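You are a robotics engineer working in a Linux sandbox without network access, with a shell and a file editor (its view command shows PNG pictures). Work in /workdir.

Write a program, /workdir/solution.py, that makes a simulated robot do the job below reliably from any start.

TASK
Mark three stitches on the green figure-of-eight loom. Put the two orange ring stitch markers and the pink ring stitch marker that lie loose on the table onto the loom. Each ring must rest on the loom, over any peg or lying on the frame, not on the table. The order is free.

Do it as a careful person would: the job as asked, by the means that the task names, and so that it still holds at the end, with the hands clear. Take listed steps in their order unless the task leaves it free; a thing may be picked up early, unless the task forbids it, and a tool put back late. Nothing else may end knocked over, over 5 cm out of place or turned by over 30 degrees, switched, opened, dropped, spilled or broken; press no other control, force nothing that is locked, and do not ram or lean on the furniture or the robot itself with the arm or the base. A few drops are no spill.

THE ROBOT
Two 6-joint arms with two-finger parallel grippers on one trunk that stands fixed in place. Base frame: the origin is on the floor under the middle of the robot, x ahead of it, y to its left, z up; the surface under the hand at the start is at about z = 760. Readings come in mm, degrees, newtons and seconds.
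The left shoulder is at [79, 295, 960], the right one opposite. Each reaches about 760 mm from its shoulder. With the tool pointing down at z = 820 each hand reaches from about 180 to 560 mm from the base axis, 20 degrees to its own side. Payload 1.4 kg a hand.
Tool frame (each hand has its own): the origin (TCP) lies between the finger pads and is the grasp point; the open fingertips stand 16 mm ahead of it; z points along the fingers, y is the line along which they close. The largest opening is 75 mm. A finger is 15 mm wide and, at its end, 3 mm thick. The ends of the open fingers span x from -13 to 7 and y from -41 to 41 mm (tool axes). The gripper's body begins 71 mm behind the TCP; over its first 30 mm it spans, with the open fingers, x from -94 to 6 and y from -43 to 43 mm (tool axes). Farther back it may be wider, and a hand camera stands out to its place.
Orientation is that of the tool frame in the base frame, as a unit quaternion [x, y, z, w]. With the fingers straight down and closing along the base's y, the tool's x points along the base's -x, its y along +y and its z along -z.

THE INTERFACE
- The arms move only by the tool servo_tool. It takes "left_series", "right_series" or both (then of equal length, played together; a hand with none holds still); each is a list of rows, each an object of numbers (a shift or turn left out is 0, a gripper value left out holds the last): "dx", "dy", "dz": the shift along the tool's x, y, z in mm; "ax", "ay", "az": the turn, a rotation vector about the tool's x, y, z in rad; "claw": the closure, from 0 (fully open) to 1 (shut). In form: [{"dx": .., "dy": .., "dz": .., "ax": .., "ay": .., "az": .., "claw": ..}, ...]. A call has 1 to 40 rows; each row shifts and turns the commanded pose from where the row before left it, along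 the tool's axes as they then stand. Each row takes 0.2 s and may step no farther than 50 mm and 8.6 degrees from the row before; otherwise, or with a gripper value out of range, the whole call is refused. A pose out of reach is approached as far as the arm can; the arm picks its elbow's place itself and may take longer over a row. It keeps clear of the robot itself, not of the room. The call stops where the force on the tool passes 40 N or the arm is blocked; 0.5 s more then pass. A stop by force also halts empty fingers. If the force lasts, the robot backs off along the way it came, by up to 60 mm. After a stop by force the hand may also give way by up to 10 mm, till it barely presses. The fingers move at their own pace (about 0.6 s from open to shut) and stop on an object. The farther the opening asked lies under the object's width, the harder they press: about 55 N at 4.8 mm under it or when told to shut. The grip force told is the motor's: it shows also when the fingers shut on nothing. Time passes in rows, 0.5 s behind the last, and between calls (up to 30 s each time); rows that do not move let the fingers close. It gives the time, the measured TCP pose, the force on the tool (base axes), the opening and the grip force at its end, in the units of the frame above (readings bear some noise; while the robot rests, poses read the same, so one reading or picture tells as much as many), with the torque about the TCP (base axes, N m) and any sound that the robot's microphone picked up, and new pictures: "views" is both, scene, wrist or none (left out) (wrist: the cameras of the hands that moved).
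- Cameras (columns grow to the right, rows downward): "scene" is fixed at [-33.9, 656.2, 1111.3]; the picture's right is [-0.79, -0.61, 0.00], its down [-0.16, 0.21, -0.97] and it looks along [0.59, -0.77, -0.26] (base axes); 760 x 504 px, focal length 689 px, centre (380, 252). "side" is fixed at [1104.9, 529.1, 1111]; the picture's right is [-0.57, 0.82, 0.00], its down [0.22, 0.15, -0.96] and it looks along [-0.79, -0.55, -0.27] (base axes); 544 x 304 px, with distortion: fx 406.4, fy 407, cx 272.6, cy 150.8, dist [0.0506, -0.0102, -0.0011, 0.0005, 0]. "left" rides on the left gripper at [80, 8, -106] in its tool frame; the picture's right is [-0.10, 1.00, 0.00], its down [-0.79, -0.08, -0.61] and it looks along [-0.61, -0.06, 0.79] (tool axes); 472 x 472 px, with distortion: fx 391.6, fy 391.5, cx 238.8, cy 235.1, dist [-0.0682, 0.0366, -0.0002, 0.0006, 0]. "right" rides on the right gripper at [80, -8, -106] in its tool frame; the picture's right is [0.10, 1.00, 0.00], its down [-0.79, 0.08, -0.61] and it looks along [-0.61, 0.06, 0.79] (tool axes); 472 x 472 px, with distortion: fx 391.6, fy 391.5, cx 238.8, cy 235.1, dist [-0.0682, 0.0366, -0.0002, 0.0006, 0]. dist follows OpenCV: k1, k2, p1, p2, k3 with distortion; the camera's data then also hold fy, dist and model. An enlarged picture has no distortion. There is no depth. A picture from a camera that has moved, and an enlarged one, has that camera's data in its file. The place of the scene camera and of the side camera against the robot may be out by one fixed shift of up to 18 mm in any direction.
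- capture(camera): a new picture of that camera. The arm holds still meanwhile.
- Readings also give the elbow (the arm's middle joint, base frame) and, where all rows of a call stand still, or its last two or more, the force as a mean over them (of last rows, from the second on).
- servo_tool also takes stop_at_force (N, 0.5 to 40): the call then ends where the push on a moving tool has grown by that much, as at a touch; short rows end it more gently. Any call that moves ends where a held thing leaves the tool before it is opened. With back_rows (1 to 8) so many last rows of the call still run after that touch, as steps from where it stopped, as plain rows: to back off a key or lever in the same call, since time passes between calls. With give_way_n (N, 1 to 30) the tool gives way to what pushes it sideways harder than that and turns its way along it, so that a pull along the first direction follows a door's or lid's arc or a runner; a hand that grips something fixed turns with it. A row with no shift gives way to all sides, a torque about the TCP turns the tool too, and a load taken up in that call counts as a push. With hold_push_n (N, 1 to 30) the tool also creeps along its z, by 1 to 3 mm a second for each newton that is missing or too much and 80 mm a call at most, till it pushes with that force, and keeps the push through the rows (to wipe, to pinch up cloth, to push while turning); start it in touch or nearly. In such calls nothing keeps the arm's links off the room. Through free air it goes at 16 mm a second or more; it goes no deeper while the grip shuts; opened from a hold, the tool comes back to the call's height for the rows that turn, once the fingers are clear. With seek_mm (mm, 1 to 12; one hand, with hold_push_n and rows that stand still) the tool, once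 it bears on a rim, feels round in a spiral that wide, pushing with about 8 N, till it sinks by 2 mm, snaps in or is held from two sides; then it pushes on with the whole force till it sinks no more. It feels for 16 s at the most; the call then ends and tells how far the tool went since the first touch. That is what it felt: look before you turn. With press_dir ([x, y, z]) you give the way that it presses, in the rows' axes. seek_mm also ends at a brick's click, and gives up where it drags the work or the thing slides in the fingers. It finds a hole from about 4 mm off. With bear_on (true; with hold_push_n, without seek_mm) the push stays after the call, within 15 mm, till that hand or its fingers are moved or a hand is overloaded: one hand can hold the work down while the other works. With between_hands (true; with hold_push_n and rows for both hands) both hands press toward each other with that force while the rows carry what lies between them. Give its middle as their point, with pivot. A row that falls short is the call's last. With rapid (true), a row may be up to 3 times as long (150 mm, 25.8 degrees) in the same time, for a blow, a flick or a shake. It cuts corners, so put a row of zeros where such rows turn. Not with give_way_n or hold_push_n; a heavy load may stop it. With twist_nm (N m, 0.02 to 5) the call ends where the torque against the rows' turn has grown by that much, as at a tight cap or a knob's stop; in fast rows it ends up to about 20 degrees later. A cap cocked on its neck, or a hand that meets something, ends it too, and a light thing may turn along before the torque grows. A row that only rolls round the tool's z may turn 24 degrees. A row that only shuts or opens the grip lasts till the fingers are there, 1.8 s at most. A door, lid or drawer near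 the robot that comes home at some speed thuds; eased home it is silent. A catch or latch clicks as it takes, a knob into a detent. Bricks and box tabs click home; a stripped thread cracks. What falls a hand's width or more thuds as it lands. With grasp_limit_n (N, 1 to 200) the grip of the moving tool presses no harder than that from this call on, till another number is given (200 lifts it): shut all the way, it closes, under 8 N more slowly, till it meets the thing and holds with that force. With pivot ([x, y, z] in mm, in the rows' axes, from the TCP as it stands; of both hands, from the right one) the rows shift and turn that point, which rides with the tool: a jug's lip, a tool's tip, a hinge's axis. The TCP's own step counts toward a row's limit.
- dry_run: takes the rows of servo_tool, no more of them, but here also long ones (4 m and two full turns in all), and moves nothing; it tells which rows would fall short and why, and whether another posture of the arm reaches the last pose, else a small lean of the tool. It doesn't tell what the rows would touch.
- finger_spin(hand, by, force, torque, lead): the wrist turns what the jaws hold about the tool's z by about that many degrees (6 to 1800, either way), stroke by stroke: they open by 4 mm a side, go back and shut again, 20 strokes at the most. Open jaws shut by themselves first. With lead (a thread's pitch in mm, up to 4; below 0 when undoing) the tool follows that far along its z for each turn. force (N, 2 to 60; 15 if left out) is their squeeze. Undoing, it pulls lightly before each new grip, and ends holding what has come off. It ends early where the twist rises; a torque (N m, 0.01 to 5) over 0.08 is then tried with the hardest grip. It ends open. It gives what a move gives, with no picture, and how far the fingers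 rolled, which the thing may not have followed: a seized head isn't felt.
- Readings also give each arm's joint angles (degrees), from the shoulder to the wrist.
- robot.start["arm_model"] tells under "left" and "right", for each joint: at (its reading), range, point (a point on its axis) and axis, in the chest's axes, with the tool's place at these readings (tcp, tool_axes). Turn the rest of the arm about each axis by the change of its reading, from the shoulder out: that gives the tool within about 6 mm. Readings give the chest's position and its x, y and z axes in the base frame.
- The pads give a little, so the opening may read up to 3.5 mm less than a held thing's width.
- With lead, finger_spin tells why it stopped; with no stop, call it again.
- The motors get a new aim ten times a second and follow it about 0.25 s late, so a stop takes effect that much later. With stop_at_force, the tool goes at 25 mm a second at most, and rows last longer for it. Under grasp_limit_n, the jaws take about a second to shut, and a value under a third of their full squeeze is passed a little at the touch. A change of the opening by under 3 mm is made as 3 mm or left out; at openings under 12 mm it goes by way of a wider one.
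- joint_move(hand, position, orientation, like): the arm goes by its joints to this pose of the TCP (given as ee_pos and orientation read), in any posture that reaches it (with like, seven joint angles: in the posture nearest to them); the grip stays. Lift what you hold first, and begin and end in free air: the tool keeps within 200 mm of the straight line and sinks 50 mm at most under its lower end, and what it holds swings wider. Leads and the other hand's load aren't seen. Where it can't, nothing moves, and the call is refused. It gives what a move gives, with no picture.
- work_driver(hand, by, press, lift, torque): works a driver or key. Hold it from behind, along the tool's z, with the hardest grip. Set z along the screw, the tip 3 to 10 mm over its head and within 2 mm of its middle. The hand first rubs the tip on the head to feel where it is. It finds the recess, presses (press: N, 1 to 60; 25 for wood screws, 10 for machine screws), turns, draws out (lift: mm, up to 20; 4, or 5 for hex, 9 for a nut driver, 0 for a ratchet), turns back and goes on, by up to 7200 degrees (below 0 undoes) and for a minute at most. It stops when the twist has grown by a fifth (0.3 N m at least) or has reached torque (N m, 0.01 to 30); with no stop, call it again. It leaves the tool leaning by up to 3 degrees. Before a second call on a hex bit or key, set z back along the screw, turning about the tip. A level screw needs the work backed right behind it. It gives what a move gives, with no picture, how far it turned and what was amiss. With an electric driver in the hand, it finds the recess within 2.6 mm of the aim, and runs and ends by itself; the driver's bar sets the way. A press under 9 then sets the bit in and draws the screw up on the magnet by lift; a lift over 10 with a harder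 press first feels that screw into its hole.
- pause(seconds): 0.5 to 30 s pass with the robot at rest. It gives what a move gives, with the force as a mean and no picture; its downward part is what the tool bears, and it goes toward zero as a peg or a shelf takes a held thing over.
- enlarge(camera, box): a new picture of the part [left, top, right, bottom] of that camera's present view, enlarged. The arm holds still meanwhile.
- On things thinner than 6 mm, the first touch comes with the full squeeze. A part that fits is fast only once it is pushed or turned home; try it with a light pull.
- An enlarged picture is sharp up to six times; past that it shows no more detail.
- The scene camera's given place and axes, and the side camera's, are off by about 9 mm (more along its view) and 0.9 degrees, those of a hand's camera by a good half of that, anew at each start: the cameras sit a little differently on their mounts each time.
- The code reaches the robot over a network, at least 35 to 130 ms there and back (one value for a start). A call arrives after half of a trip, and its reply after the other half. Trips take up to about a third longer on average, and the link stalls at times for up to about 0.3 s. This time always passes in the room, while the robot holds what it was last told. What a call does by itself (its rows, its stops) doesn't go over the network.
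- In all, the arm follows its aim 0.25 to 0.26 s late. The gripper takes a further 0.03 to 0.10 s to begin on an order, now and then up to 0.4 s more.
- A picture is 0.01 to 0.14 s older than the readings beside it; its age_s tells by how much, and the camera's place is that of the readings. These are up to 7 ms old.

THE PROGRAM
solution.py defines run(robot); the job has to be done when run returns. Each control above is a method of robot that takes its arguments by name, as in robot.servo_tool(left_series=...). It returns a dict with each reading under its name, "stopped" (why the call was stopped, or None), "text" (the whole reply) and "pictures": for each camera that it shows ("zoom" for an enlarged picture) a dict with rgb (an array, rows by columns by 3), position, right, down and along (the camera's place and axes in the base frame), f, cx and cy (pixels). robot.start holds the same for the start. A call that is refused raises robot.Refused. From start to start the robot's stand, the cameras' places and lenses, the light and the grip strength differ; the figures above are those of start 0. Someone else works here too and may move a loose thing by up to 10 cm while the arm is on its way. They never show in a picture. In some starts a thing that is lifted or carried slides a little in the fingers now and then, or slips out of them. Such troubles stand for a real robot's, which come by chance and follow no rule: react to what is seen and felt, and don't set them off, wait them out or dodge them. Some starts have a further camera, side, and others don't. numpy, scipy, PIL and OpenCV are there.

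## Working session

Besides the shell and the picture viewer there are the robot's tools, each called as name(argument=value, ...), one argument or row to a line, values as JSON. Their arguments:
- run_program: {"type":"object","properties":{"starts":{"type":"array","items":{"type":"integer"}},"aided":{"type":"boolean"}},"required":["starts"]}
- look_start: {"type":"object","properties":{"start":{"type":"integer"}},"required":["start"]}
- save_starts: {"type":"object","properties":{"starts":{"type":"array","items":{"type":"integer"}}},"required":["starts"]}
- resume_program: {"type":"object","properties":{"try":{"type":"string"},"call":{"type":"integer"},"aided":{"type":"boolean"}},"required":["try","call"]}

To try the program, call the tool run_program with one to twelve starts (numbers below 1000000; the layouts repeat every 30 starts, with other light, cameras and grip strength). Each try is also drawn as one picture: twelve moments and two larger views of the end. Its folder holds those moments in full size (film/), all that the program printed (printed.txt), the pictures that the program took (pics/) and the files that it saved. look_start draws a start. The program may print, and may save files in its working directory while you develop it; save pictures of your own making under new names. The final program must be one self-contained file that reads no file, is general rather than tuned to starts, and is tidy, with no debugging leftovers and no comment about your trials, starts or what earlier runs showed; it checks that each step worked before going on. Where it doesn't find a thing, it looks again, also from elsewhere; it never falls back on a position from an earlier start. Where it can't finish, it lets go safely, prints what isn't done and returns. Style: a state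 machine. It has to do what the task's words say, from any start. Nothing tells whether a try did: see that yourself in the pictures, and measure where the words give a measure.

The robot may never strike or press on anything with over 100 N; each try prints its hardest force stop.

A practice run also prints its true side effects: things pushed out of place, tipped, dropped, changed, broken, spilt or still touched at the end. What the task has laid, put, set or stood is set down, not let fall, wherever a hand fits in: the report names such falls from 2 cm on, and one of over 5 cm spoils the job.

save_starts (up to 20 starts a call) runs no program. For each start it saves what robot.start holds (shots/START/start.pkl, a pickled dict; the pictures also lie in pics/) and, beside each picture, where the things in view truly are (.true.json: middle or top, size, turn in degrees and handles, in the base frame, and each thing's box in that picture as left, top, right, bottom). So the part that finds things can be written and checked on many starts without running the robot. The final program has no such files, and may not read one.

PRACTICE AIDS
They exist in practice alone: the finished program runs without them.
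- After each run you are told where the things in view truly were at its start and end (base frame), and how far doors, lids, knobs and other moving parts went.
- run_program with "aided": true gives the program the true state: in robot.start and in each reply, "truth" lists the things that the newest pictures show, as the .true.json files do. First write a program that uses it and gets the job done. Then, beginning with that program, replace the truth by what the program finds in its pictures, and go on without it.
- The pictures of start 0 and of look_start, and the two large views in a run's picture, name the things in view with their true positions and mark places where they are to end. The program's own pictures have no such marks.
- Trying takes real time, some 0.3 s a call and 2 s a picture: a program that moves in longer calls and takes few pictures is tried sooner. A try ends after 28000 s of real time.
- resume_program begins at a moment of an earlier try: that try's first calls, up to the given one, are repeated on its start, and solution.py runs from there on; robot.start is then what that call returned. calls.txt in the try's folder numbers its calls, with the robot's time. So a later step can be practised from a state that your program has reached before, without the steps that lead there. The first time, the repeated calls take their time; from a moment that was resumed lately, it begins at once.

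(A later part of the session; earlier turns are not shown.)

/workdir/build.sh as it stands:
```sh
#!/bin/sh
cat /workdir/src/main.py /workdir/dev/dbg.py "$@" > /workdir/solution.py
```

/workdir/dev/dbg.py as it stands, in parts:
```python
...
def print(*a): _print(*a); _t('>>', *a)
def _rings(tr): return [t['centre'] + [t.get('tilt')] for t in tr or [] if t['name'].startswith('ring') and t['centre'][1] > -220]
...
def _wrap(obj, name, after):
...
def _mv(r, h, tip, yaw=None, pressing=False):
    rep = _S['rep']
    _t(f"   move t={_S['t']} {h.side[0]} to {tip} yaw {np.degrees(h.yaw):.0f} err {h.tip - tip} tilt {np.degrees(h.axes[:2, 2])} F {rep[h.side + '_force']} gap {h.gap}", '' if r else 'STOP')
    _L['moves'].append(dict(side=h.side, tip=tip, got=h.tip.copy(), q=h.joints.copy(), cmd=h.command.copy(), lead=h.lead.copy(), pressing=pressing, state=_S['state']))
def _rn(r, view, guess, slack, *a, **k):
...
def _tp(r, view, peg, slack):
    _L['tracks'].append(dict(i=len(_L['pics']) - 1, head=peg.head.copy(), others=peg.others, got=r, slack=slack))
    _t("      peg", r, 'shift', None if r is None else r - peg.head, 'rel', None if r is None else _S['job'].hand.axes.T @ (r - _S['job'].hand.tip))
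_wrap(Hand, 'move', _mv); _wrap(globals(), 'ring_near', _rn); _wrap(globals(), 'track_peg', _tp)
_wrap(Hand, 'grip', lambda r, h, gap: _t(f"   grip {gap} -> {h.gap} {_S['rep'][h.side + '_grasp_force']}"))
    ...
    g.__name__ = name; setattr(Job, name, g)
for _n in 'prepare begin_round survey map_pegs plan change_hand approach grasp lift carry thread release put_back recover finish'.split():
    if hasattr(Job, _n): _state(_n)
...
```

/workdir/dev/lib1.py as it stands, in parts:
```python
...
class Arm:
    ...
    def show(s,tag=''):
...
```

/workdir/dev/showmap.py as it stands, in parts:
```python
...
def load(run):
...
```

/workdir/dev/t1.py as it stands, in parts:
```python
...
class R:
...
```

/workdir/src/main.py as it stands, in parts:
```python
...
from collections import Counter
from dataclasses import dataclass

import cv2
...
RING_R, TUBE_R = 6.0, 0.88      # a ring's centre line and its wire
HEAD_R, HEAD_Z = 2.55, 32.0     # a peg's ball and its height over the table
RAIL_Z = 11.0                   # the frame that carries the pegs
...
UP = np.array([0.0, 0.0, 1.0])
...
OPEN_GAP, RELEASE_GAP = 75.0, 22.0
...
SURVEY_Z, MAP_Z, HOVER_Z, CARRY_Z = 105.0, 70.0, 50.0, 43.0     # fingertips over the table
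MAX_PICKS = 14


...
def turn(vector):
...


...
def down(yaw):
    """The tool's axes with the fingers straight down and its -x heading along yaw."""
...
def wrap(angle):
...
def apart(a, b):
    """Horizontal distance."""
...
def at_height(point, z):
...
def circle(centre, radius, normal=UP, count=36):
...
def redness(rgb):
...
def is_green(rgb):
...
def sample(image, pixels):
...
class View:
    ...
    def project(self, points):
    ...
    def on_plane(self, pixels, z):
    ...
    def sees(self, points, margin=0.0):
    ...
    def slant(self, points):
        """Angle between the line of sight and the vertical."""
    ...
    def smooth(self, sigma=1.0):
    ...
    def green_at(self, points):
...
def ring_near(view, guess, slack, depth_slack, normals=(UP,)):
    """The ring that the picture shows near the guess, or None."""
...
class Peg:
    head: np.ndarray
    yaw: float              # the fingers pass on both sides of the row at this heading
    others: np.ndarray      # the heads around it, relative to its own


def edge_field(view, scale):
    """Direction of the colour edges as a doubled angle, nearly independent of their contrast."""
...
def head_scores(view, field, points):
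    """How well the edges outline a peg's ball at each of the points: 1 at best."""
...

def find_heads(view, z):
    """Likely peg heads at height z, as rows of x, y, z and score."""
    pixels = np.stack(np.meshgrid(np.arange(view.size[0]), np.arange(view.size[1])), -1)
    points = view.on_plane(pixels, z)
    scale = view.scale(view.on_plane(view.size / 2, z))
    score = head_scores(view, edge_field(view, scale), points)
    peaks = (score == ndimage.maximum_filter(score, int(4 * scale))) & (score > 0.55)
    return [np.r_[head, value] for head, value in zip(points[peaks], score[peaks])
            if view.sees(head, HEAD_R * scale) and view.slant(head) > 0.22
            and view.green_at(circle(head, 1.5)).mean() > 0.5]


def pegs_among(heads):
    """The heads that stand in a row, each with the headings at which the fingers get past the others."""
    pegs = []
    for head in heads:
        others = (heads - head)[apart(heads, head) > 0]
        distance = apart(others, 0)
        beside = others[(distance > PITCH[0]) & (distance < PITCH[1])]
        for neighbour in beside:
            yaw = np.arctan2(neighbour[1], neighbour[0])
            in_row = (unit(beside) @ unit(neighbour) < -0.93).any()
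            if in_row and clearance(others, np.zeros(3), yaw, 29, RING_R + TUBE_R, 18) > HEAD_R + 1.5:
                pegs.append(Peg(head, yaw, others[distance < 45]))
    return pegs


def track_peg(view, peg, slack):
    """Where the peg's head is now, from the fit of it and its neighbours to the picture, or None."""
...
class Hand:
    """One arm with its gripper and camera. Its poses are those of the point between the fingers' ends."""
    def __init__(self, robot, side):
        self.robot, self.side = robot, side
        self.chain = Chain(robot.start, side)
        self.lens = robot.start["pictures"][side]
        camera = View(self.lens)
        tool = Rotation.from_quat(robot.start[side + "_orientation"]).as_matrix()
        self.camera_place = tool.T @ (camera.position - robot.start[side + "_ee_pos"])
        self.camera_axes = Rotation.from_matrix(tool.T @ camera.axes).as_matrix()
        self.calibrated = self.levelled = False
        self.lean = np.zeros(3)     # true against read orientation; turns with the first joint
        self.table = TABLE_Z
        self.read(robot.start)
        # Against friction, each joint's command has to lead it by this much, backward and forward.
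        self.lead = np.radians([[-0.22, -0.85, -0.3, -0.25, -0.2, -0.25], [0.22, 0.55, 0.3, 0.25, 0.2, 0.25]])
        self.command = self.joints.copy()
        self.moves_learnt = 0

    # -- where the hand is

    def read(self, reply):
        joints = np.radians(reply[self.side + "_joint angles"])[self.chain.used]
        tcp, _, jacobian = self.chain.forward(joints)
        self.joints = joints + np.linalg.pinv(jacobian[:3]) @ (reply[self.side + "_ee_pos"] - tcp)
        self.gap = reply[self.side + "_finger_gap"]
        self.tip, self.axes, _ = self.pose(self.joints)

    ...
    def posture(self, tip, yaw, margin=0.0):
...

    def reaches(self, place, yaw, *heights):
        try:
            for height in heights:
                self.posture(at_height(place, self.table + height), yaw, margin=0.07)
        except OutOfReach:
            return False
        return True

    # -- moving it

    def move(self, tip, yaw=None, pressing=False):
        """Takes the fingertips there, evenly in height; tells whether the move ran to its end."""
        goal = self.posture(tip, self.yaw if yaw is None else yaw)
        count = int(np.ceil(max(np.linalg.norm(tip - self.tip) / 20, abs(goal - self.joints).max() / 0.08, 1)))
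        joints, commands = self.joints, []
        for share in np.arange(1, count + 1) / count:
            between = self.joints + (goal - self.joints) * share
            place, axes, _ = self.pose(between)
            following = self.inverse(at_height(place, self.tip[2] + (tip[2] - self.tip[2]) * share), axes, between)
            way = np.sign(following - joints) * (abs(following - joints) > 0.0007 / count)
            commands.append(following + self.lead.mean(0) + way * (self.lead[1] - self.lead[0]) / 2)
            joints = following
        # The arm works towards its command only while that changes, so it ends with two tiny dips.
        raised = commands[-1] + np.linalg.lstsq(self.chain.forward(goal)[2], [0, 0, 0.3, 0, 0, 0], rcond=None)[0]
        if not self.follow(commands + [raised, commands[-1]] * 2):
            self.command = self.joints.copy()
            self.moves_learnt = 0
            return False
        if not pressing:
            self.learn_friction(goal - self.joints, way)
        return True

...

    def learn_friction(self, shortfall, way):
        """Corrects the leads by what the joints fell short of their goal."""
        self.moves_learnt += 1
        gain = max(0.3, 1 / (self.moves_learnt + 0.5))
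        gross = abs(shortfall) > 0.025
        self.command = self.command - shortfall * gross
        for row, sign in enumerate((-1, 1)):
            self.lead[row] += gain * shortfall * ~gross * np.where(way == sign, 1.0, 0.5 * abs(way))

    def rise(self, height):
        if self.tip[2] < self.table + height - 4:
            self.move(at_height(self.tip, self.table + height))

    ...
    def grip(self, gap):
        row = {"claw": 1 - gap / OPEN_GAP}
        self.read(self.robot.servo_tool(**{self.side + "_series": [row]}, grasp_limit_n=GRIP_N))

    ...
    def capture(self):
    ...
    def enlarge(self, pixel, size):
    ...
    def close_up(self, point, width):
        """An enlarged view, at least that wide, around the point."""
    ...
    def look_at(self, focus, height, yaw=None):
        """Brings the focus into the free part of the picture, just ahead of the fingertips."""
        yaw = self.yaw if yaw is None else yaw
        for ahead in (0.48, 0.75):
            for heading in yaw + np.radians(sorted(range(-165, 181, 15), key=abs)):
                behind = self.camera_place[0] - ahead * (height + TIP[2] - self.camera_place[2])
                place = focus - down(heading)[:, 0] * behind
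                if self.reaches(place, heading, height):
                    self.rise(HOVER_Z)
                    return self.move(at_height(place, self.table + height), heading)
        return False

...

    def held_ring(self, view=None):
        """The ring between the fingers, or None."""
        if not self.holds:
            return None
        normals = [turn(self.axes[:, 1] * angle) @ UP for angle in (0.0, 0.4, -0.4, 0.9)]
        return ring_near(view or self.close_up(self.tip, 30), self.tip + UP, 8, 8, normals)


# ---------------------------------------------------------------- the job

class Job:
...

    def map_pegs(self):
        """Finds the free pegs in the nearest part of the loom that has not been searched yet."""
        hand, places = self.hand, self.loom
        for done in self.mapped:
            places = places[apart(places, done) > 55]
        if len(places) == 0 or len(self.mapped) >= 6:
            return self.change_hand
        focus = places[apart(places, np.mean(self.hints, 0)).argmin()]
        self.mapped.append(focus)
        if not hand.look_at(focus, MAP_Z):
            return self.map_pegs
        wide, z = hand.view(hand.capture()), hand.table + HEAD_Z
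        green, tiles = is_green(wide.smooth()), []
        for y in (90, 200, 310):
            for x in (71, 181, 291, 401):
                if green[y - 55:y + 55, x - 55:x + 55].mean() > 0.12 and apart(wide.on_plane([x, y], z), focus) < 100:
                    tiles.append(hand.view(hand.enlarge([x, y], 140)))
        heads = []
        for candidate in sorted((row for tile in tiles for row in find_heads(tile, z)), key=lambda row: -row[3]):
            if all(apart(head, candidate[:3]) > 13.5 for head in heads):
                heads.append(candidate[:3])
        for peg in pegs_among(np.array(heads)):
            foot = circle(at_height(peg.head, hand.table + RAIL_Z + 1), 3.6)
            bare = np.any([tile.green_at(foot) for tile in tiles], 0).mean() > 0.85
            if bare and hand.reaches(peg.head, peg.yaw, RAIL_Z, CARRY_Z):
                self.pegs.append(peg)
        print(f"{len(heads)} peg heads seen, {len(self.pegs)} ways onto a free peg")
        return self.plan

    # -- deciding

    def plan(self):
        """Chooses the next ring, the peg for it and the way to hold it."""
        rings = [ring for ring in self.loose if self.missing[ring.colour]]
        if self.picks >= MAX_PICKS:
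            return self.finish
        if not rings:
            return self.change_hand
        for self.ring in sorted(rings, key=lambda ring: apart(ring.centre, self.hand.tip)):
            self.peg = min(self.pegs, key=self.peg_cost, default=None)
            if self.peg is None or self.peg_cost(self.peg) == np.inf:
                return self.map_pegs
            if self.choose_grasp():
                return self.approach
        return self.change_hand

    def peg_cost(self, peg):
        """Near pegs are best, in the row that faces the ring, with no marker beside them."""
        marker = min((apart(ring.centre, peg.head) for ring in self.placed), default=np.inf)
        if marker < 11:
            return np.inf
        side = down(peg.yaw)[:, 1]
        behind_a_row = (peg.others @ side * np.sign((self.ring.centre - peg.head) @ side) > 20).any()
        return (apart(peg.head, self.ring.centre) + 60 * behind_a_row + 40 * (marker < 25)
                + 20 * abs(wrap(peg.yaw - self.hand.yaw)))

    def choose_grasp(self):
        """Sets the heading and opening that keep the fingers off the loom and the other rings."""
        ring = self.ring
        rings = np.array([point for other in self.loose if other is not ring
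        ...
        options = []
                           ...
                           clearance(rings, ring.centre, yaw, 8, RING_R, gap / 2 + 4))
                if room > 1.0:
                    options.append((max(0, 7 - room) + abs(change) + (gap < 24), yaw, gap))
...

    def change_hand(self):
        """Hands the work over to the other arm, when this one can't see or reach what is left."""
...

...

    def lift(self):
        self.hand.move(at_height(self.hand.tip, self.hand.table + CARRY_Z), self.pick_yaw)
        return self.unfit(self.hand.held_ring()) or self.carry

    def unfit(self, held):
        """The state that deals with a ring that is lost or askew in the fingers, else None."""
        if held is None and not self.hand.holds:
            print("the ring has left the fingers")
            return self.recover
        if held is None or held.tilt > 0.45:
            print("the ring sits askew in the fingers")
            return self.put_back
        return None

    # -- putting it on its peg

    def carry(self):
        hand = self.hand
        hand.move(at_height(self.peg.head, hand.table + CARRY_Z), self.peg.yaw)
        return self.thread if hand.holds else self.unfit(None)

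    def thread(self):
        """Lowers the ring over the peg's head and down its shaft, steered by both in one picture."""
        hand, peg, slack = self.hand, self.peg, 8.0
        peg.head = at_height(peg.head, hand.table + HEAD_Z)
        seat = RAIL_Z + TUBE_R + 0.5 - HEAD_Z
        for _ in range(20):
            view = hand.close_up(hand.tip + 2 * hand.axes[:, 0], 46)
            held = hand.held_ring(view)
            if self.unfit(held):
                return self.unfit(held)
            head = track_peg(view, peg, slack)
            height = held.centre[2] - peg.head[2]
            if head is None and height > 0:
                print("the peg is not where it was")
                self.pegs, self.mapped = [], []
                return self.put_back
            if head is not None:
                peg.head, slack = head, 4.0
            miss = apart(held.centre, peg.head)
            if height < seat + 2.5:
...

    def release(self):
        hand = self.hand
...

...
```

```bash
cd /workdir && python dev/showmap.py 012_start2 4 354 62 63 73 74 86 87 106 107 && python - <<'EOF'
import pickle,numpy as np
np.set_printoptions(precision=2,suppress=True,linewidth=220)
L=pickle.load(open('/workdir/runs/012_start0/log.pkl','rb'))
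for m in L['moves'][30:52]: print(m['state'][:6].ljust(6),m['tip'].round(),'err',m['got']-m['tip'],'q',np.degrees(m['q']).round(1),'slack',np.degrees(m['cmd']-m['q']))
for r in ('012_start0','012_start1','012_start2','012_start3'):
    L=pickle.load(open(f'/workdir/runs/{r}/log.pkl','rb'))
    print(r,np.degrees(L['moves'][-2]['lead']).tolist() and np.degrees(L['moves'][-2]['lead']).round(2).tolist())
EOF
```

```text
thread [399.  -6. 776.] err [ 0.62 -0.51  1.8 ] q [36.8 55.1 66.3 59.1 89.  63.5] slack [ 0.16  1.06 -0.19  0.25 -0.03 -0.2 ]
thread [399.  -6. 772.] err [ 1.   -0.19 -0.82] q [36.7 56.3 65.7 58.9 89.  63.5] slack [ 0.07  0.5   0.02 -0.   -0.01  0.06]
releas [400.  -6. 809.] err [-0.33  0.2  -0.51] q [36.8 53.6 62.  65.4 89.  63.4] slack [ 0.02 -0.79 -0.21  0.21 -0.2   0.15]
survey [369.  27. 864.] err [ 1.84 -1.16  1.59] q [35.6 39.  74.6 67.  89.  62.1] slack [-0.12 -0.85  0.64  0.1  -0.   -0.02]
approa [420. 121. 809.] err [-0.11  0.53  1.41] q [19.7 35.3 93.9 51.4 89.1 91.7] slack [-0.1  -0.36 -0.09  0.16 -0.09  0.36]
approa [422. 119. 778.] err [-1.23  0.4  -1.24] q [20.  39.9 94.8 46.8 89.  91.9] slack [ 0.15  0.39  0.42 -0.41 -0.25  0.41]
approa [421. 117. 767.] err [-0.08  0.47  0.58] q [20.3 40.7 95.7 44.6 89.  92. ] slack [ 0.14  0.71  0.29 -0.26 -0.42  0.58]
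approa [421. 117. 762.] err [-0.85  0.74 -0.28] q [20.2 41.7 95.7 44.2 88.8 92.2] slack [ 0.1   0.49  0.46 -0.59 -0.23  0.46]
grasp  [421. 117. 753.] err [-0.1  -0.08  5.43] q [20.2 42.  95.7 43.7 88.9 92.2] slack [ 0.04  1.28  0.54 -1.19  0.28  0.14]
lift   [422. 117. 801.] err [ 0.68  0.27 -0.57] q [20.1 37.5 92.8 50.9 88.8 92.1] slack [ 0.18 -0.66 -0.38  0.53  0.38  0.27]
carry  [509.  80. 801.] err [-0.63  0.57  0.85] q [20.7 60.1 51.2 69.7 88.9 92.7] slack [ 0.22  1.52 -0.2   1.21  0.31  0.46]
thread [511.  76. 798.] err [ 4.38 -1.98  5.31] q [21.2 62.1 47.1 71.1 89.  93.1] slack [0.15 1.21 0.41 0.73 0.26 0.48]
put_ba [421. 117. 801.] err [ 5.29 -2.52  1.95] q [20.2 37.  93.  50.  88.9 92.5] slack [-0.16 -0.16  0.25  1.19  0.1  -0.44]
put_ba [421. 117. 764.] err [ 5.05 -1.94  2.14] q [20.2 41.4 94.8 44.4 89.  92.2] slack [-0.16  1.01  0.96  0.6   0.24 -0.23]
put_ba [421. 117. 755.] err [ 2.31 -2.09  3.74] q [20.4 42.3 95.2 43.6 89.  92.3] slack [-0.16  1.23  1.17 -0.1   0.02 -0.03]
recove [426. 115. 808.] err [ 2.07 -1.03  0.84] q [20.3 37.6 90.4 52.7 89.  92.2] slack [ 0.12 -0.21 -0.05  1.38  0.24  0.47]
survey [388.  11. 863.] err [0.38 0.35 1.15] q [ 35.5  37.3  77.6  66.2  89.1 107.3] slack [ 0.17  0.58 -0.07  1.02 -0.09  0.44]
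map_pe [395.  14. 828.] err [ 1.92 -0.04  1.51] q [ 34.6  39.9  81.5  59.3  89.2 106.7] slack [-0.12  1.3   0.46  0.76 -0.5  -0.3 ]
approa [421. 116. 808.] err [ 2.32 -1.08  2.05] q [20.5 39.1 87.5 54.1 88.8 75.4] slack [-0.11 -0.33  1.    0.41 -0.19 -0.4 ]
approa [424. 116. 778.] err [ 1.9  -0.93  1.  ] q [20.5 42.8 89.  49.1 88.9 75.1] slack [-0.15  0.97  1.18  0.32  0.26 -0.24]
approa [424. 116. 766.] err [-0.2   0.55 -1.09] q [20.4 44.3 89.8 47.3 88.9 75.1] slack [-0.07  0.86  0.9   0.4  -0.02  0.08]
approa [424. 116. 761.] err [ 0.34 -0.9   0.21] q [20.6 44.8 89.8 46.6 89.  75.2] slack [0.11 0.97 0.95 0.45 0.34 0.4 ]
012_start0 [[-0.21, -0.5, 0.84, -0.05, -0.21, -0.17], [0.14, 0.8, 1.37, 0.52, 0.31, 0.47]]
012_start1 [[-0.15, -1.28, 0.29, -0.51, -0.32, -0.43], [0.15, 0.47, 0.51, -0.16, 0.16, 0.08]]
012_start2 [[-0.05, -1.42, -0.32, -0.91, -0.13, -0.38], [0.18, 0.21, -0.54, -0.78, 0.07, 0.09]]
012_start3 [[-0.44, -0.95, -0.44, -0.29, -0.08, -0.34], [0.01, 0.63, 0.11, 0.03, 0.23, 0.23]]
```

View /workdir/view/a.png

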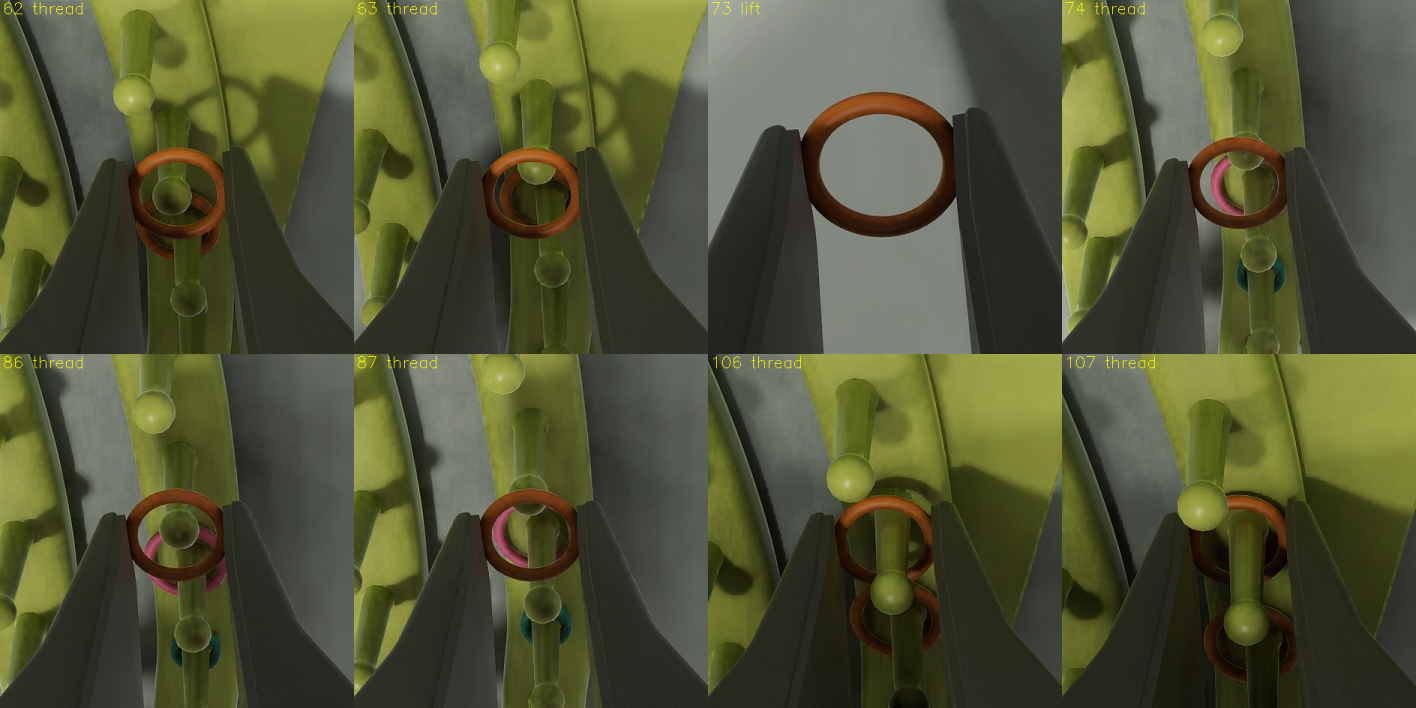

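```bash
cd /workdir && ls runs/012_start0 && head -c 1500 runs/012_start0/calls.txt; python - <<'EOF'
import pickle,numpy as np
np.set_printoptions(precision=2,suppress=True,linewidth=220)
for r in ('012_start0','012_start1','012_start2','012_start3'):
    L=pickle.load(open(f'/workdir/runs/{r}/log.pkl','rb'))
    for st in ('approach','thread','carry','survey'):
        E=np.array([m['got']-m['tip'] for m in L['moves'] if m['state']==st])
        print(r,st,len(E),'mean',E.mean(0),'rms',np.sqrt((E**2).mean(0)),'lat 90%',np.percentile(np.hypot(E[:,0],E[:,1]),90).round(1))
EOF
```

```text
calls.txt
film
film.png
log.pkl
pics
printed.txt
solution.py
trace.txt
1 5.1 s servo_tool
2 8.1 s servo_tool
3 12.0 s servo_tool
4 12.1 s enlarge
5 12.2 s enlarge
6 13.2 s servo_tool
7 13.3 s enlarge
8 13.4 s enlarge
9 14.4 s servo_tool
10 14.4 s enlarge
11 14.6 s enlarge
12 14.7 s capture
13 14.8 s enlarge
14 14.9 s enlarge
15 15.0 s enlarge
16 17.2 s servo_tool
17 17.3 s capture
18 17.4 s enlarge
19 17.5 s enlarge
20 17.5 s enlarge
21 17.6 s enlarge
22 17.7 s enlarge
23 17.8 s enlarge
24 22.7 s servo_tool
25 25.5 s servo_tool
26 25.6 s enlarge
27 27.4 s servo_tool
28 27.4 s enlarge
29 29.1 s servo_tool
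30 29.1 s enlarge
31 30.7 s servo_tool
32 30.8 s enlarge
33 32.4 s servo_tool
34 32.4 s enlarge
35 34.2 s servo_tool
36 36.2 s servo_tool
37 36.3 s enlarge
38 38.5 s servo_tool
39 38.5 s enlarge
40 40.2 s servo_tool
41 40.3 s enlarge
42 42.0 s servo_tool
43 42.1 s enlarge
44 43.7 s servo_tool
45 43.8 s enlarge
46 45.5 s servo_tool
47 45.5 s enlarge
48 47.2 s servo_tool
49 47.2 s enlarge
50 48.3 s servo_tool
51 50.1 s servo_tool
52 52.2 s servo_tool
53 53.8 s servo_tool
54 53.9 s capture
55 54.0 s enlarge
56 54.1 s enlarge
57 54.2 s enlarge
58 58.2 s servo_tool
59 60.4 s servo_tool
60 60.5 s enlarge
61 62.2 s servo_tool
62 62.3 s enlarge
63 63.9 s servo_tool
64 64.0 s enlarge
65 65.6 s servo_tool
66 65.6 s enlarge
67 67.2 s servo_tool
68 67.3 s enlarge
69 68.9 s servo_tool
70 70.9 s servo_tool
71 71.0 s enlarge
72 73.6 s servo_tool
73 73.7 s enlarge
74 75.3 s servo_tool
75 75.4 s enlarge
76 77.0 s servo_tool
77 77.1 s enlarge
78 78.7 s servo_tool012_start0 approach 16 mean [ 0.26  0.12 -0.02] rms [1.09 0.63 1.03] lat 90% 1.9
012_start0 thread 21 mean [ 0.36 -0.42  0.69] rms [1.12 0.87 1.57] lat 90% 1.7
012_start0 carry 4 mean [-0.11 -0.61  1.01] rms [0.36 1.28 1.24] lat 90% 2.0
012_start0 survey 6 mean [ 0.1   0.5  -0.16] rms [0.86 1.79 1.8 ] lat 90% 3.1
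012_start1 approach 12 mean [-0.12  0.03 -0.24] rms [0.61 0.83 0.59] lat 90% 1.5
012_start1 thread 17 mean [0.1  0.13 0.02] rms [0.66 0.61 1.49] lat 90% 1.3
012_start1 carry 3 mean [-0.72 -1.09  0.6 ] rms [0.82 1.11 0.77] lat 90% 1.6
012_start1 survey 4 mean [-0.72  0.25 -0.51] rms [1.1  0.8  1.12] lat 90% 2.0
012_start2 approach 41 mean [-0.44  0.4  -0.26] rms [1.18 0.81 1.22] lat 90% 2.1
012_start2 thread 39 mean [-0.14  0.22 -0.18] rms [1.74 0.99 2.54] lat 90% 3.2
012_start2 carry 9 mean [-0.39  0.18 -0.4 ] rms [0.98 0.84 1.14] lat 90% 1.7
012_start2 survey 10 mean [ 0.44 -0.45 -0.41] rms [1.59 1.22 1.53] lat 90% 2.9
012_start3 approach 17 mean [-0.29 -0.05 -0.24] rms [1.   0.74 0.76] lat 90% 2.0
012_start3 thread 18 mean [ 0.08 -0.07 -0.15] rms [0.91 0.83 1.13] lat 90% 1.7
012_start3 carry 3 mean [ 0.16 -0.28  0.81] rms [0.41 0.98 1.11] lat 90% 1.5
012_start3 survey 5 mean [-1.09 -0.59  0.56] rms [1.4  0.92 1.39] lat 90% 2.2
```

```bash
cd /workdir && python - <<'EOF'
s=open('src/main.py').read()
def rep(a,b):
    global s
    assert s.count(a)==1,(s.count(a),a)
    s=s.replace(a,b)
def between(a,b,new):
    global s
    i=s.index(a);j=s.index(b,i);s=s[:i]+new+s[j:]
rep("from dataclasses import dataclass\n","from dataclasses import dataclass, replace\n")
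rep('''MAX_PICKS = 14
''','''MAX_PICKS, MAX_MAPS = 14, 8

# Against friction, each joint's command has to lie this far from the middle of its dead band.
DEAD_BAND = np.radians([0.18, 0.72, 0.24, 0.2, 0.18, 0.26])
DEAD_BAND_MIDDLE = np.radians([0.0, -0.15, 0.0, 0.0, 0.0, 0.0])
''')
between("        # Against friction, each joint's command has to lead","    # -- where the hand is",'''        self.command = self.joints.copy()
        self.load = None            # the held ring, in the tool's axes and from the fingertips

''')
rep("            commands.append(following + self.lead.mean(0) + way * (self.lead[1] - self.lead[0]) / 2)","            commands.append(following + DEAD_BAND_MIDDLE + way * DEAD_BAND)")
rep('''            self.moves_learnt = 0
            return False
        if not pressing:
            self.learn_friction(goal - self.joints, way)
''','''            return False
        if not pressing:
            # The robot's own command drifts from the one kept here, and the miss shows by how much.
            self.command = self.command - np.clip(np.linalg.norm(tip - self.tip) / 8, 0.3, 0.8) * (goal - self.joints)
''')
between("    def learn_friction","    def rise","")
between("    def reaches(","    # -- moving it",'''    def strain(self, place, yaw, *heights):
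        """How hard the place is to reach at these heights: 0 with a well-bent elbow, infinite if not at all."""
        try:
            elbow = min(self.posture(at_height(place, self.table + height), yaw, 0.07)[2] for height in heights)
        except OutOfReach:
            return np.inf
        return max(0.0, 55 - np.degrees(elbow))

''')
rep("                if self.reaches(place, heading, height):","                if self.strain(place, heading, height) < np.inf:")
rep('''        row = {"claw": 1 - gap / OPEN_GAP}
''','''        row, self.load = {"claw": 1 - gap / OPEN_GAP}, None
''')
between("    def held_ring(","# ---------------------------------------------------------------- the job",'''    def held_ring(self, view):
        """The ring between the fingers, or None. It is measured anew only if it has moved in them."""
        if not self.holds:
            return None
        if self.load:
            ring = self.carried()
            wire = [redness(sample(view.smooth(), view.project(circle(ring.centre, RING_R + shift, ring.normal))))
                    for shift in (-0.45, 0.45)]
            if (np.min(wire, 0) > 0.1).mean() > 0.55:
                return ring
        normals = [turn(self.axes[:, 1] * angle) @ UP for angle in (0.0, 0.4, -0.4, 0.9)]
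        ring = ring_near(view, self.tip + UP, 8, 8, normals)
        if ring:
            self.load = replace(ring, centre=(ring.centre - self.tip) @ self.axes, normal=ring.normal @ self.axes)
        return ring

    def carried(self):
        """The held ring as it last sat in the fingers."""
        return replace(self.load, centre=self.tip + self.axes @ self.load.centre, normal=self.axes @ self.load.normal)


''')
rep('''    others: np.ndarray      # the heads around it, relative to its own
''','''    others: np.ndarray      # the heads around it, relative to its own
    strain: float = 0.0
    rough: bool = False     # seen only from too far off to tell it from its neighbours later
''')
between("    def map_pegs(self):","    # -- deciding",'''    def map_pegs(self):
        """Finds the free pegs around the chosen one, or else in the nearest part of the loom not yet searched."""
        hand, places = self.hand, self.loom
        for done in self.mapped:
            places = places[apart(places, done) > 55]
        if len(self.mapped) >= MAX_MAPS or not (self.peg or len(places)):
            return self.change_hand
        if self.peg:
            focus, yaw = self.peg.head, self.peg.yaw
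        else:
            focus, yaw = places[apart(places, self.ring.centre).argmin()], hand.yaw
        self.mapped.append(focus)
        self.pegs = []
        if not hand.look_at(focus, MAP_Z, yaw):
            return self.plan
        wide, z = hand.view(hand.capture()), hand.table + HEAD_Z
        green = is_green(wide.smooth())
        tiles = [hand.view(hand.enlarge([x, y], 140)) for y in (70, 175, 280) for x in (126, 236, 346)
                 if green[y - 55:y + 55, x - 55:x + 55].mean() > 0.12]
        for peg in pegs_among(find_heads(tiles, z)):
            foot = circle(at_height(peg.head, hand.table + RAIL_Z + 1), 3.6)
            peg.strain = hand.strain(peg.head, peg.yaw, RAIL_Z, CARRY_Z)
            peg.rough = apart(peg.head, hand.tip) + 45 * abs(wrap(peg.yaw - hand.yaw)) > 65
            if np.any([tile.green_at(foot) for tile in tiles], 0).mean() > 0.85:
                self.pegs.append(peg)
        return self.plan

''')
between("def find_heads(view, z):","def pegs_among",'''def find_heads(views, z):
    """The peg heads at height z that the views show."""
    found = []
    for view in views:
        points = view.on_plane(np.stack(np.meshgrid(*map(np.arange, view.size)), -1), z)
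        scale = view.scale(view.on_plane(view.size / 2, z))
        score = head_scores(view, edge_field(view, scale), points)
        peaks = (score == ndimage.maximum_filter(score, int(4 * scale))) & (score > 0.55)
        found += [(value, head) for value, head in zip(score[peaks], points[peaks])
                  if view.sees(head, HEAD_R * scale) and view.slant(head) > 0.22
                  and view.green_at(circle(head, 1.5)).mean() > 0.5]
    heads = []
    for _, head in sorted(found, key=lambda pair: -pair[0]):
        if all(apart(head, other) > 13.5 for other in heads):
            heads.append(head)
    return np.array(heads)


''')
between("        for self.ring in sorted(rings","    def peg_cost",'''        for self.ring in sorted(rings, key=lambda ring: apart(ring.centre, self.hand.tip)):
            self.peg = min((peg for peg in self.pegs if self.peg_cost(peg) < np.inf), key=self.peg_cost, default=None)
            if self.peg is None or self.peg.rough:
                return self.map_pegs
            if self.choose_grasp():
                return self.approach
        return self.change_hand

''')
between("    def peg_cost","    def choose_grasp",'''    def peg_cost(self, peg):
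        """Near pegs are best, in the row that faces the ring, in easy reach and with no marker beside them."""
        marker = min((apart(ring.centre, peg.head) for ring in self.placed), default=np.inf)
        if marker < 11:
            return np.inf
        side = down(peg.yaw)[:, 1]
        behind_a_row = (peg.others @ side * np.sign((self.ring.centre - peg.head) @ side) > 20).any()
        return (apart(peg.head, self.ring.centre) / 2 + 70 * behind_a_row + 50 * (marker < 25) + 4 * peg.strain
                + 25 * peg.rough + 20 * abs(wrap(peg.yaw - self.hand.yaw)))

''')
between("                if room > 1.0:","    def change_hand",'''                strain = self.hand.strain(ring.centre, yaw, 0, HOVER_Z) if room > 1.0 else np.inf
                options.append((max(0, 7 - room) + strain / 10 + abs(change) + (gap < 24), yaw, gap))
        cost, self.pick_yaw, self.pick_gap = min(options)
        return cost < np.inf

''')
between("    def lift(self):","    def release(self):",'''    def lift(self):
        hand = self.hand
        hand.move(at_height(hand.tip, hand.table + CARRY_Z), self.pick_yaw)
        return self.fault_in_hand(hand.close_up(hand.tip, 30)) or self.carry

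    def fault_in_hand(self, view):
        """The state that deals with a ring that is lost or askew in the fingers; None if it sits well."""
        if not self.hand.holds:
            print("the ring has left the fingers")
            return self.recover
        ring = self.hand.held_ring(view)
        if ring is None or ring.tilt > 0.45:
            print("the ring does not sit level in the fingers")
            return self.put_back
        return None

    # -- putting it on its peg

    def carry(self):
        hand, peg = self.hand, self.peg
        peg.head = at_height(peg.head, hand.table + HEAD_Z)
        hand.move(at_height(peg.head + hand.tip - hand.carried().centre, hand.table + CARRY_Z), peg.yaw)
        return self.thread

    def thread(self):
        """Lowers the ring over the peg's head, steered by both in one picture."""
        hand, peg, slack = self.hand, self.peg, 7.5
        for _ in range(14):
            view = hand.close_up(hand.tip + 2 * hand.axes[:, 0], 46)
            fault = self.fault_in_hand(view)
            if fault:
                return fault
            head = track_peg(view, peg, slack)
            if head is None:
                print("the peg is not where it was")
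                self.pegs, self.mapped = [], []
                return self.put_back
            peg.head, slack = head, 5.0
            ring = hand.carried().centre
            height, miss = ring[2] - head[2], apart(ring, head)
            if height < -2.5:
                return self.lower if miss < RING_R else self.put_back
            if height > 7:
                goal = max(height - 4, 5.0)
            elif height > 2.5 and miss > 1.4:
                goal = 5.0 if miss < 3 else 8.0
            else:
                goal = height - 5
            hand.move(hand.tip + head + goal * UP - ring, peg.yaw)
        return self.put_back

    def lower(self):
        """Takes the ring down the peg's shaft until it is on the frame."""
        hand, peg = self.hand, self.peg
        seat = hand.table + RAIL_Z + TUBE_R
        for _ in range(5):
            ring = hand.carried().centre
            hand.move(hand.tip + at_height(peg.head, max(ring[2] - 8, seat)) - ring, peg.yaw)
            if not hand.holds:
                print("the ring has left the fingers")
                return self.recover
            if hand.carried().centre[2] < seat + 2.5:
                break
            view = hand.close_up(hand.tip + 2 * hand.axes[:, 0], 46)
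            hand.held_ring(view)
            head = track_peg(view, peg, 4.0)
            peg.head = peg.head if head is None else head
        return self.release

''')
open('src/main.py','w').write(s)
d=open('dev/dbg.py').read()
d=d.replace("cmd=h.command.copy(), lead=h.lead.copy(), pressing=pressing,","cmd=h.command.copy(), sent=_S.get('sent'), q0=_S.get('q0'), goal=h.posture(tip, h.yaw if yaw is None else yaw), ok=r, pressing=pressing,")
d=d.replace("_wrap(Hand, 'move', _mv);","_f0 = Hand.follow\ndef _fol(h, c):\n    _S['sent'] = np.array(c); _S['q0'] = h.joints.copy(); return _f0(h, c)\nHand.follow = _fol\n_wrap(Hand, 'move', _mv);")
d=d.replace("carry thread release","carry thread lower release").replace("yaw {np.degrees(h.yaw):.0f}","yaw {np.degrees(h.yaw):.0f} elb {np.degrees(h.joints[2]):.0f}")
d=d.replace("""'rel', None if r is None else _S['job'].hand.axes.T @ (r - _S['job'].hand.tip))""","""'off ring', None if r is None else _S['job'].hand.axes.T @ (r - _S['job'].hand.carried().centre), min(_rings(_S['truth']), key=lambda c: np.linalg.norm(c[:3] - _S['job'].hand.tip), default=''))""")
open('dev/dbg.py','w').write(d)
EOF
./build.sh; python -m pyflakes src/main.py 2>/dev/null; python dev/t1.py 2>&1 | tail -3
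```

```text
    print(h.side,[y for y in range(-180,180,15) if h.reaches(np.array([380,-64,0]),np.radians(y),10,43)],time.time()-t)
                                                   ^^^^^^^^^
AttributeError: 'Hand' object has no attribute 'reaches'
```

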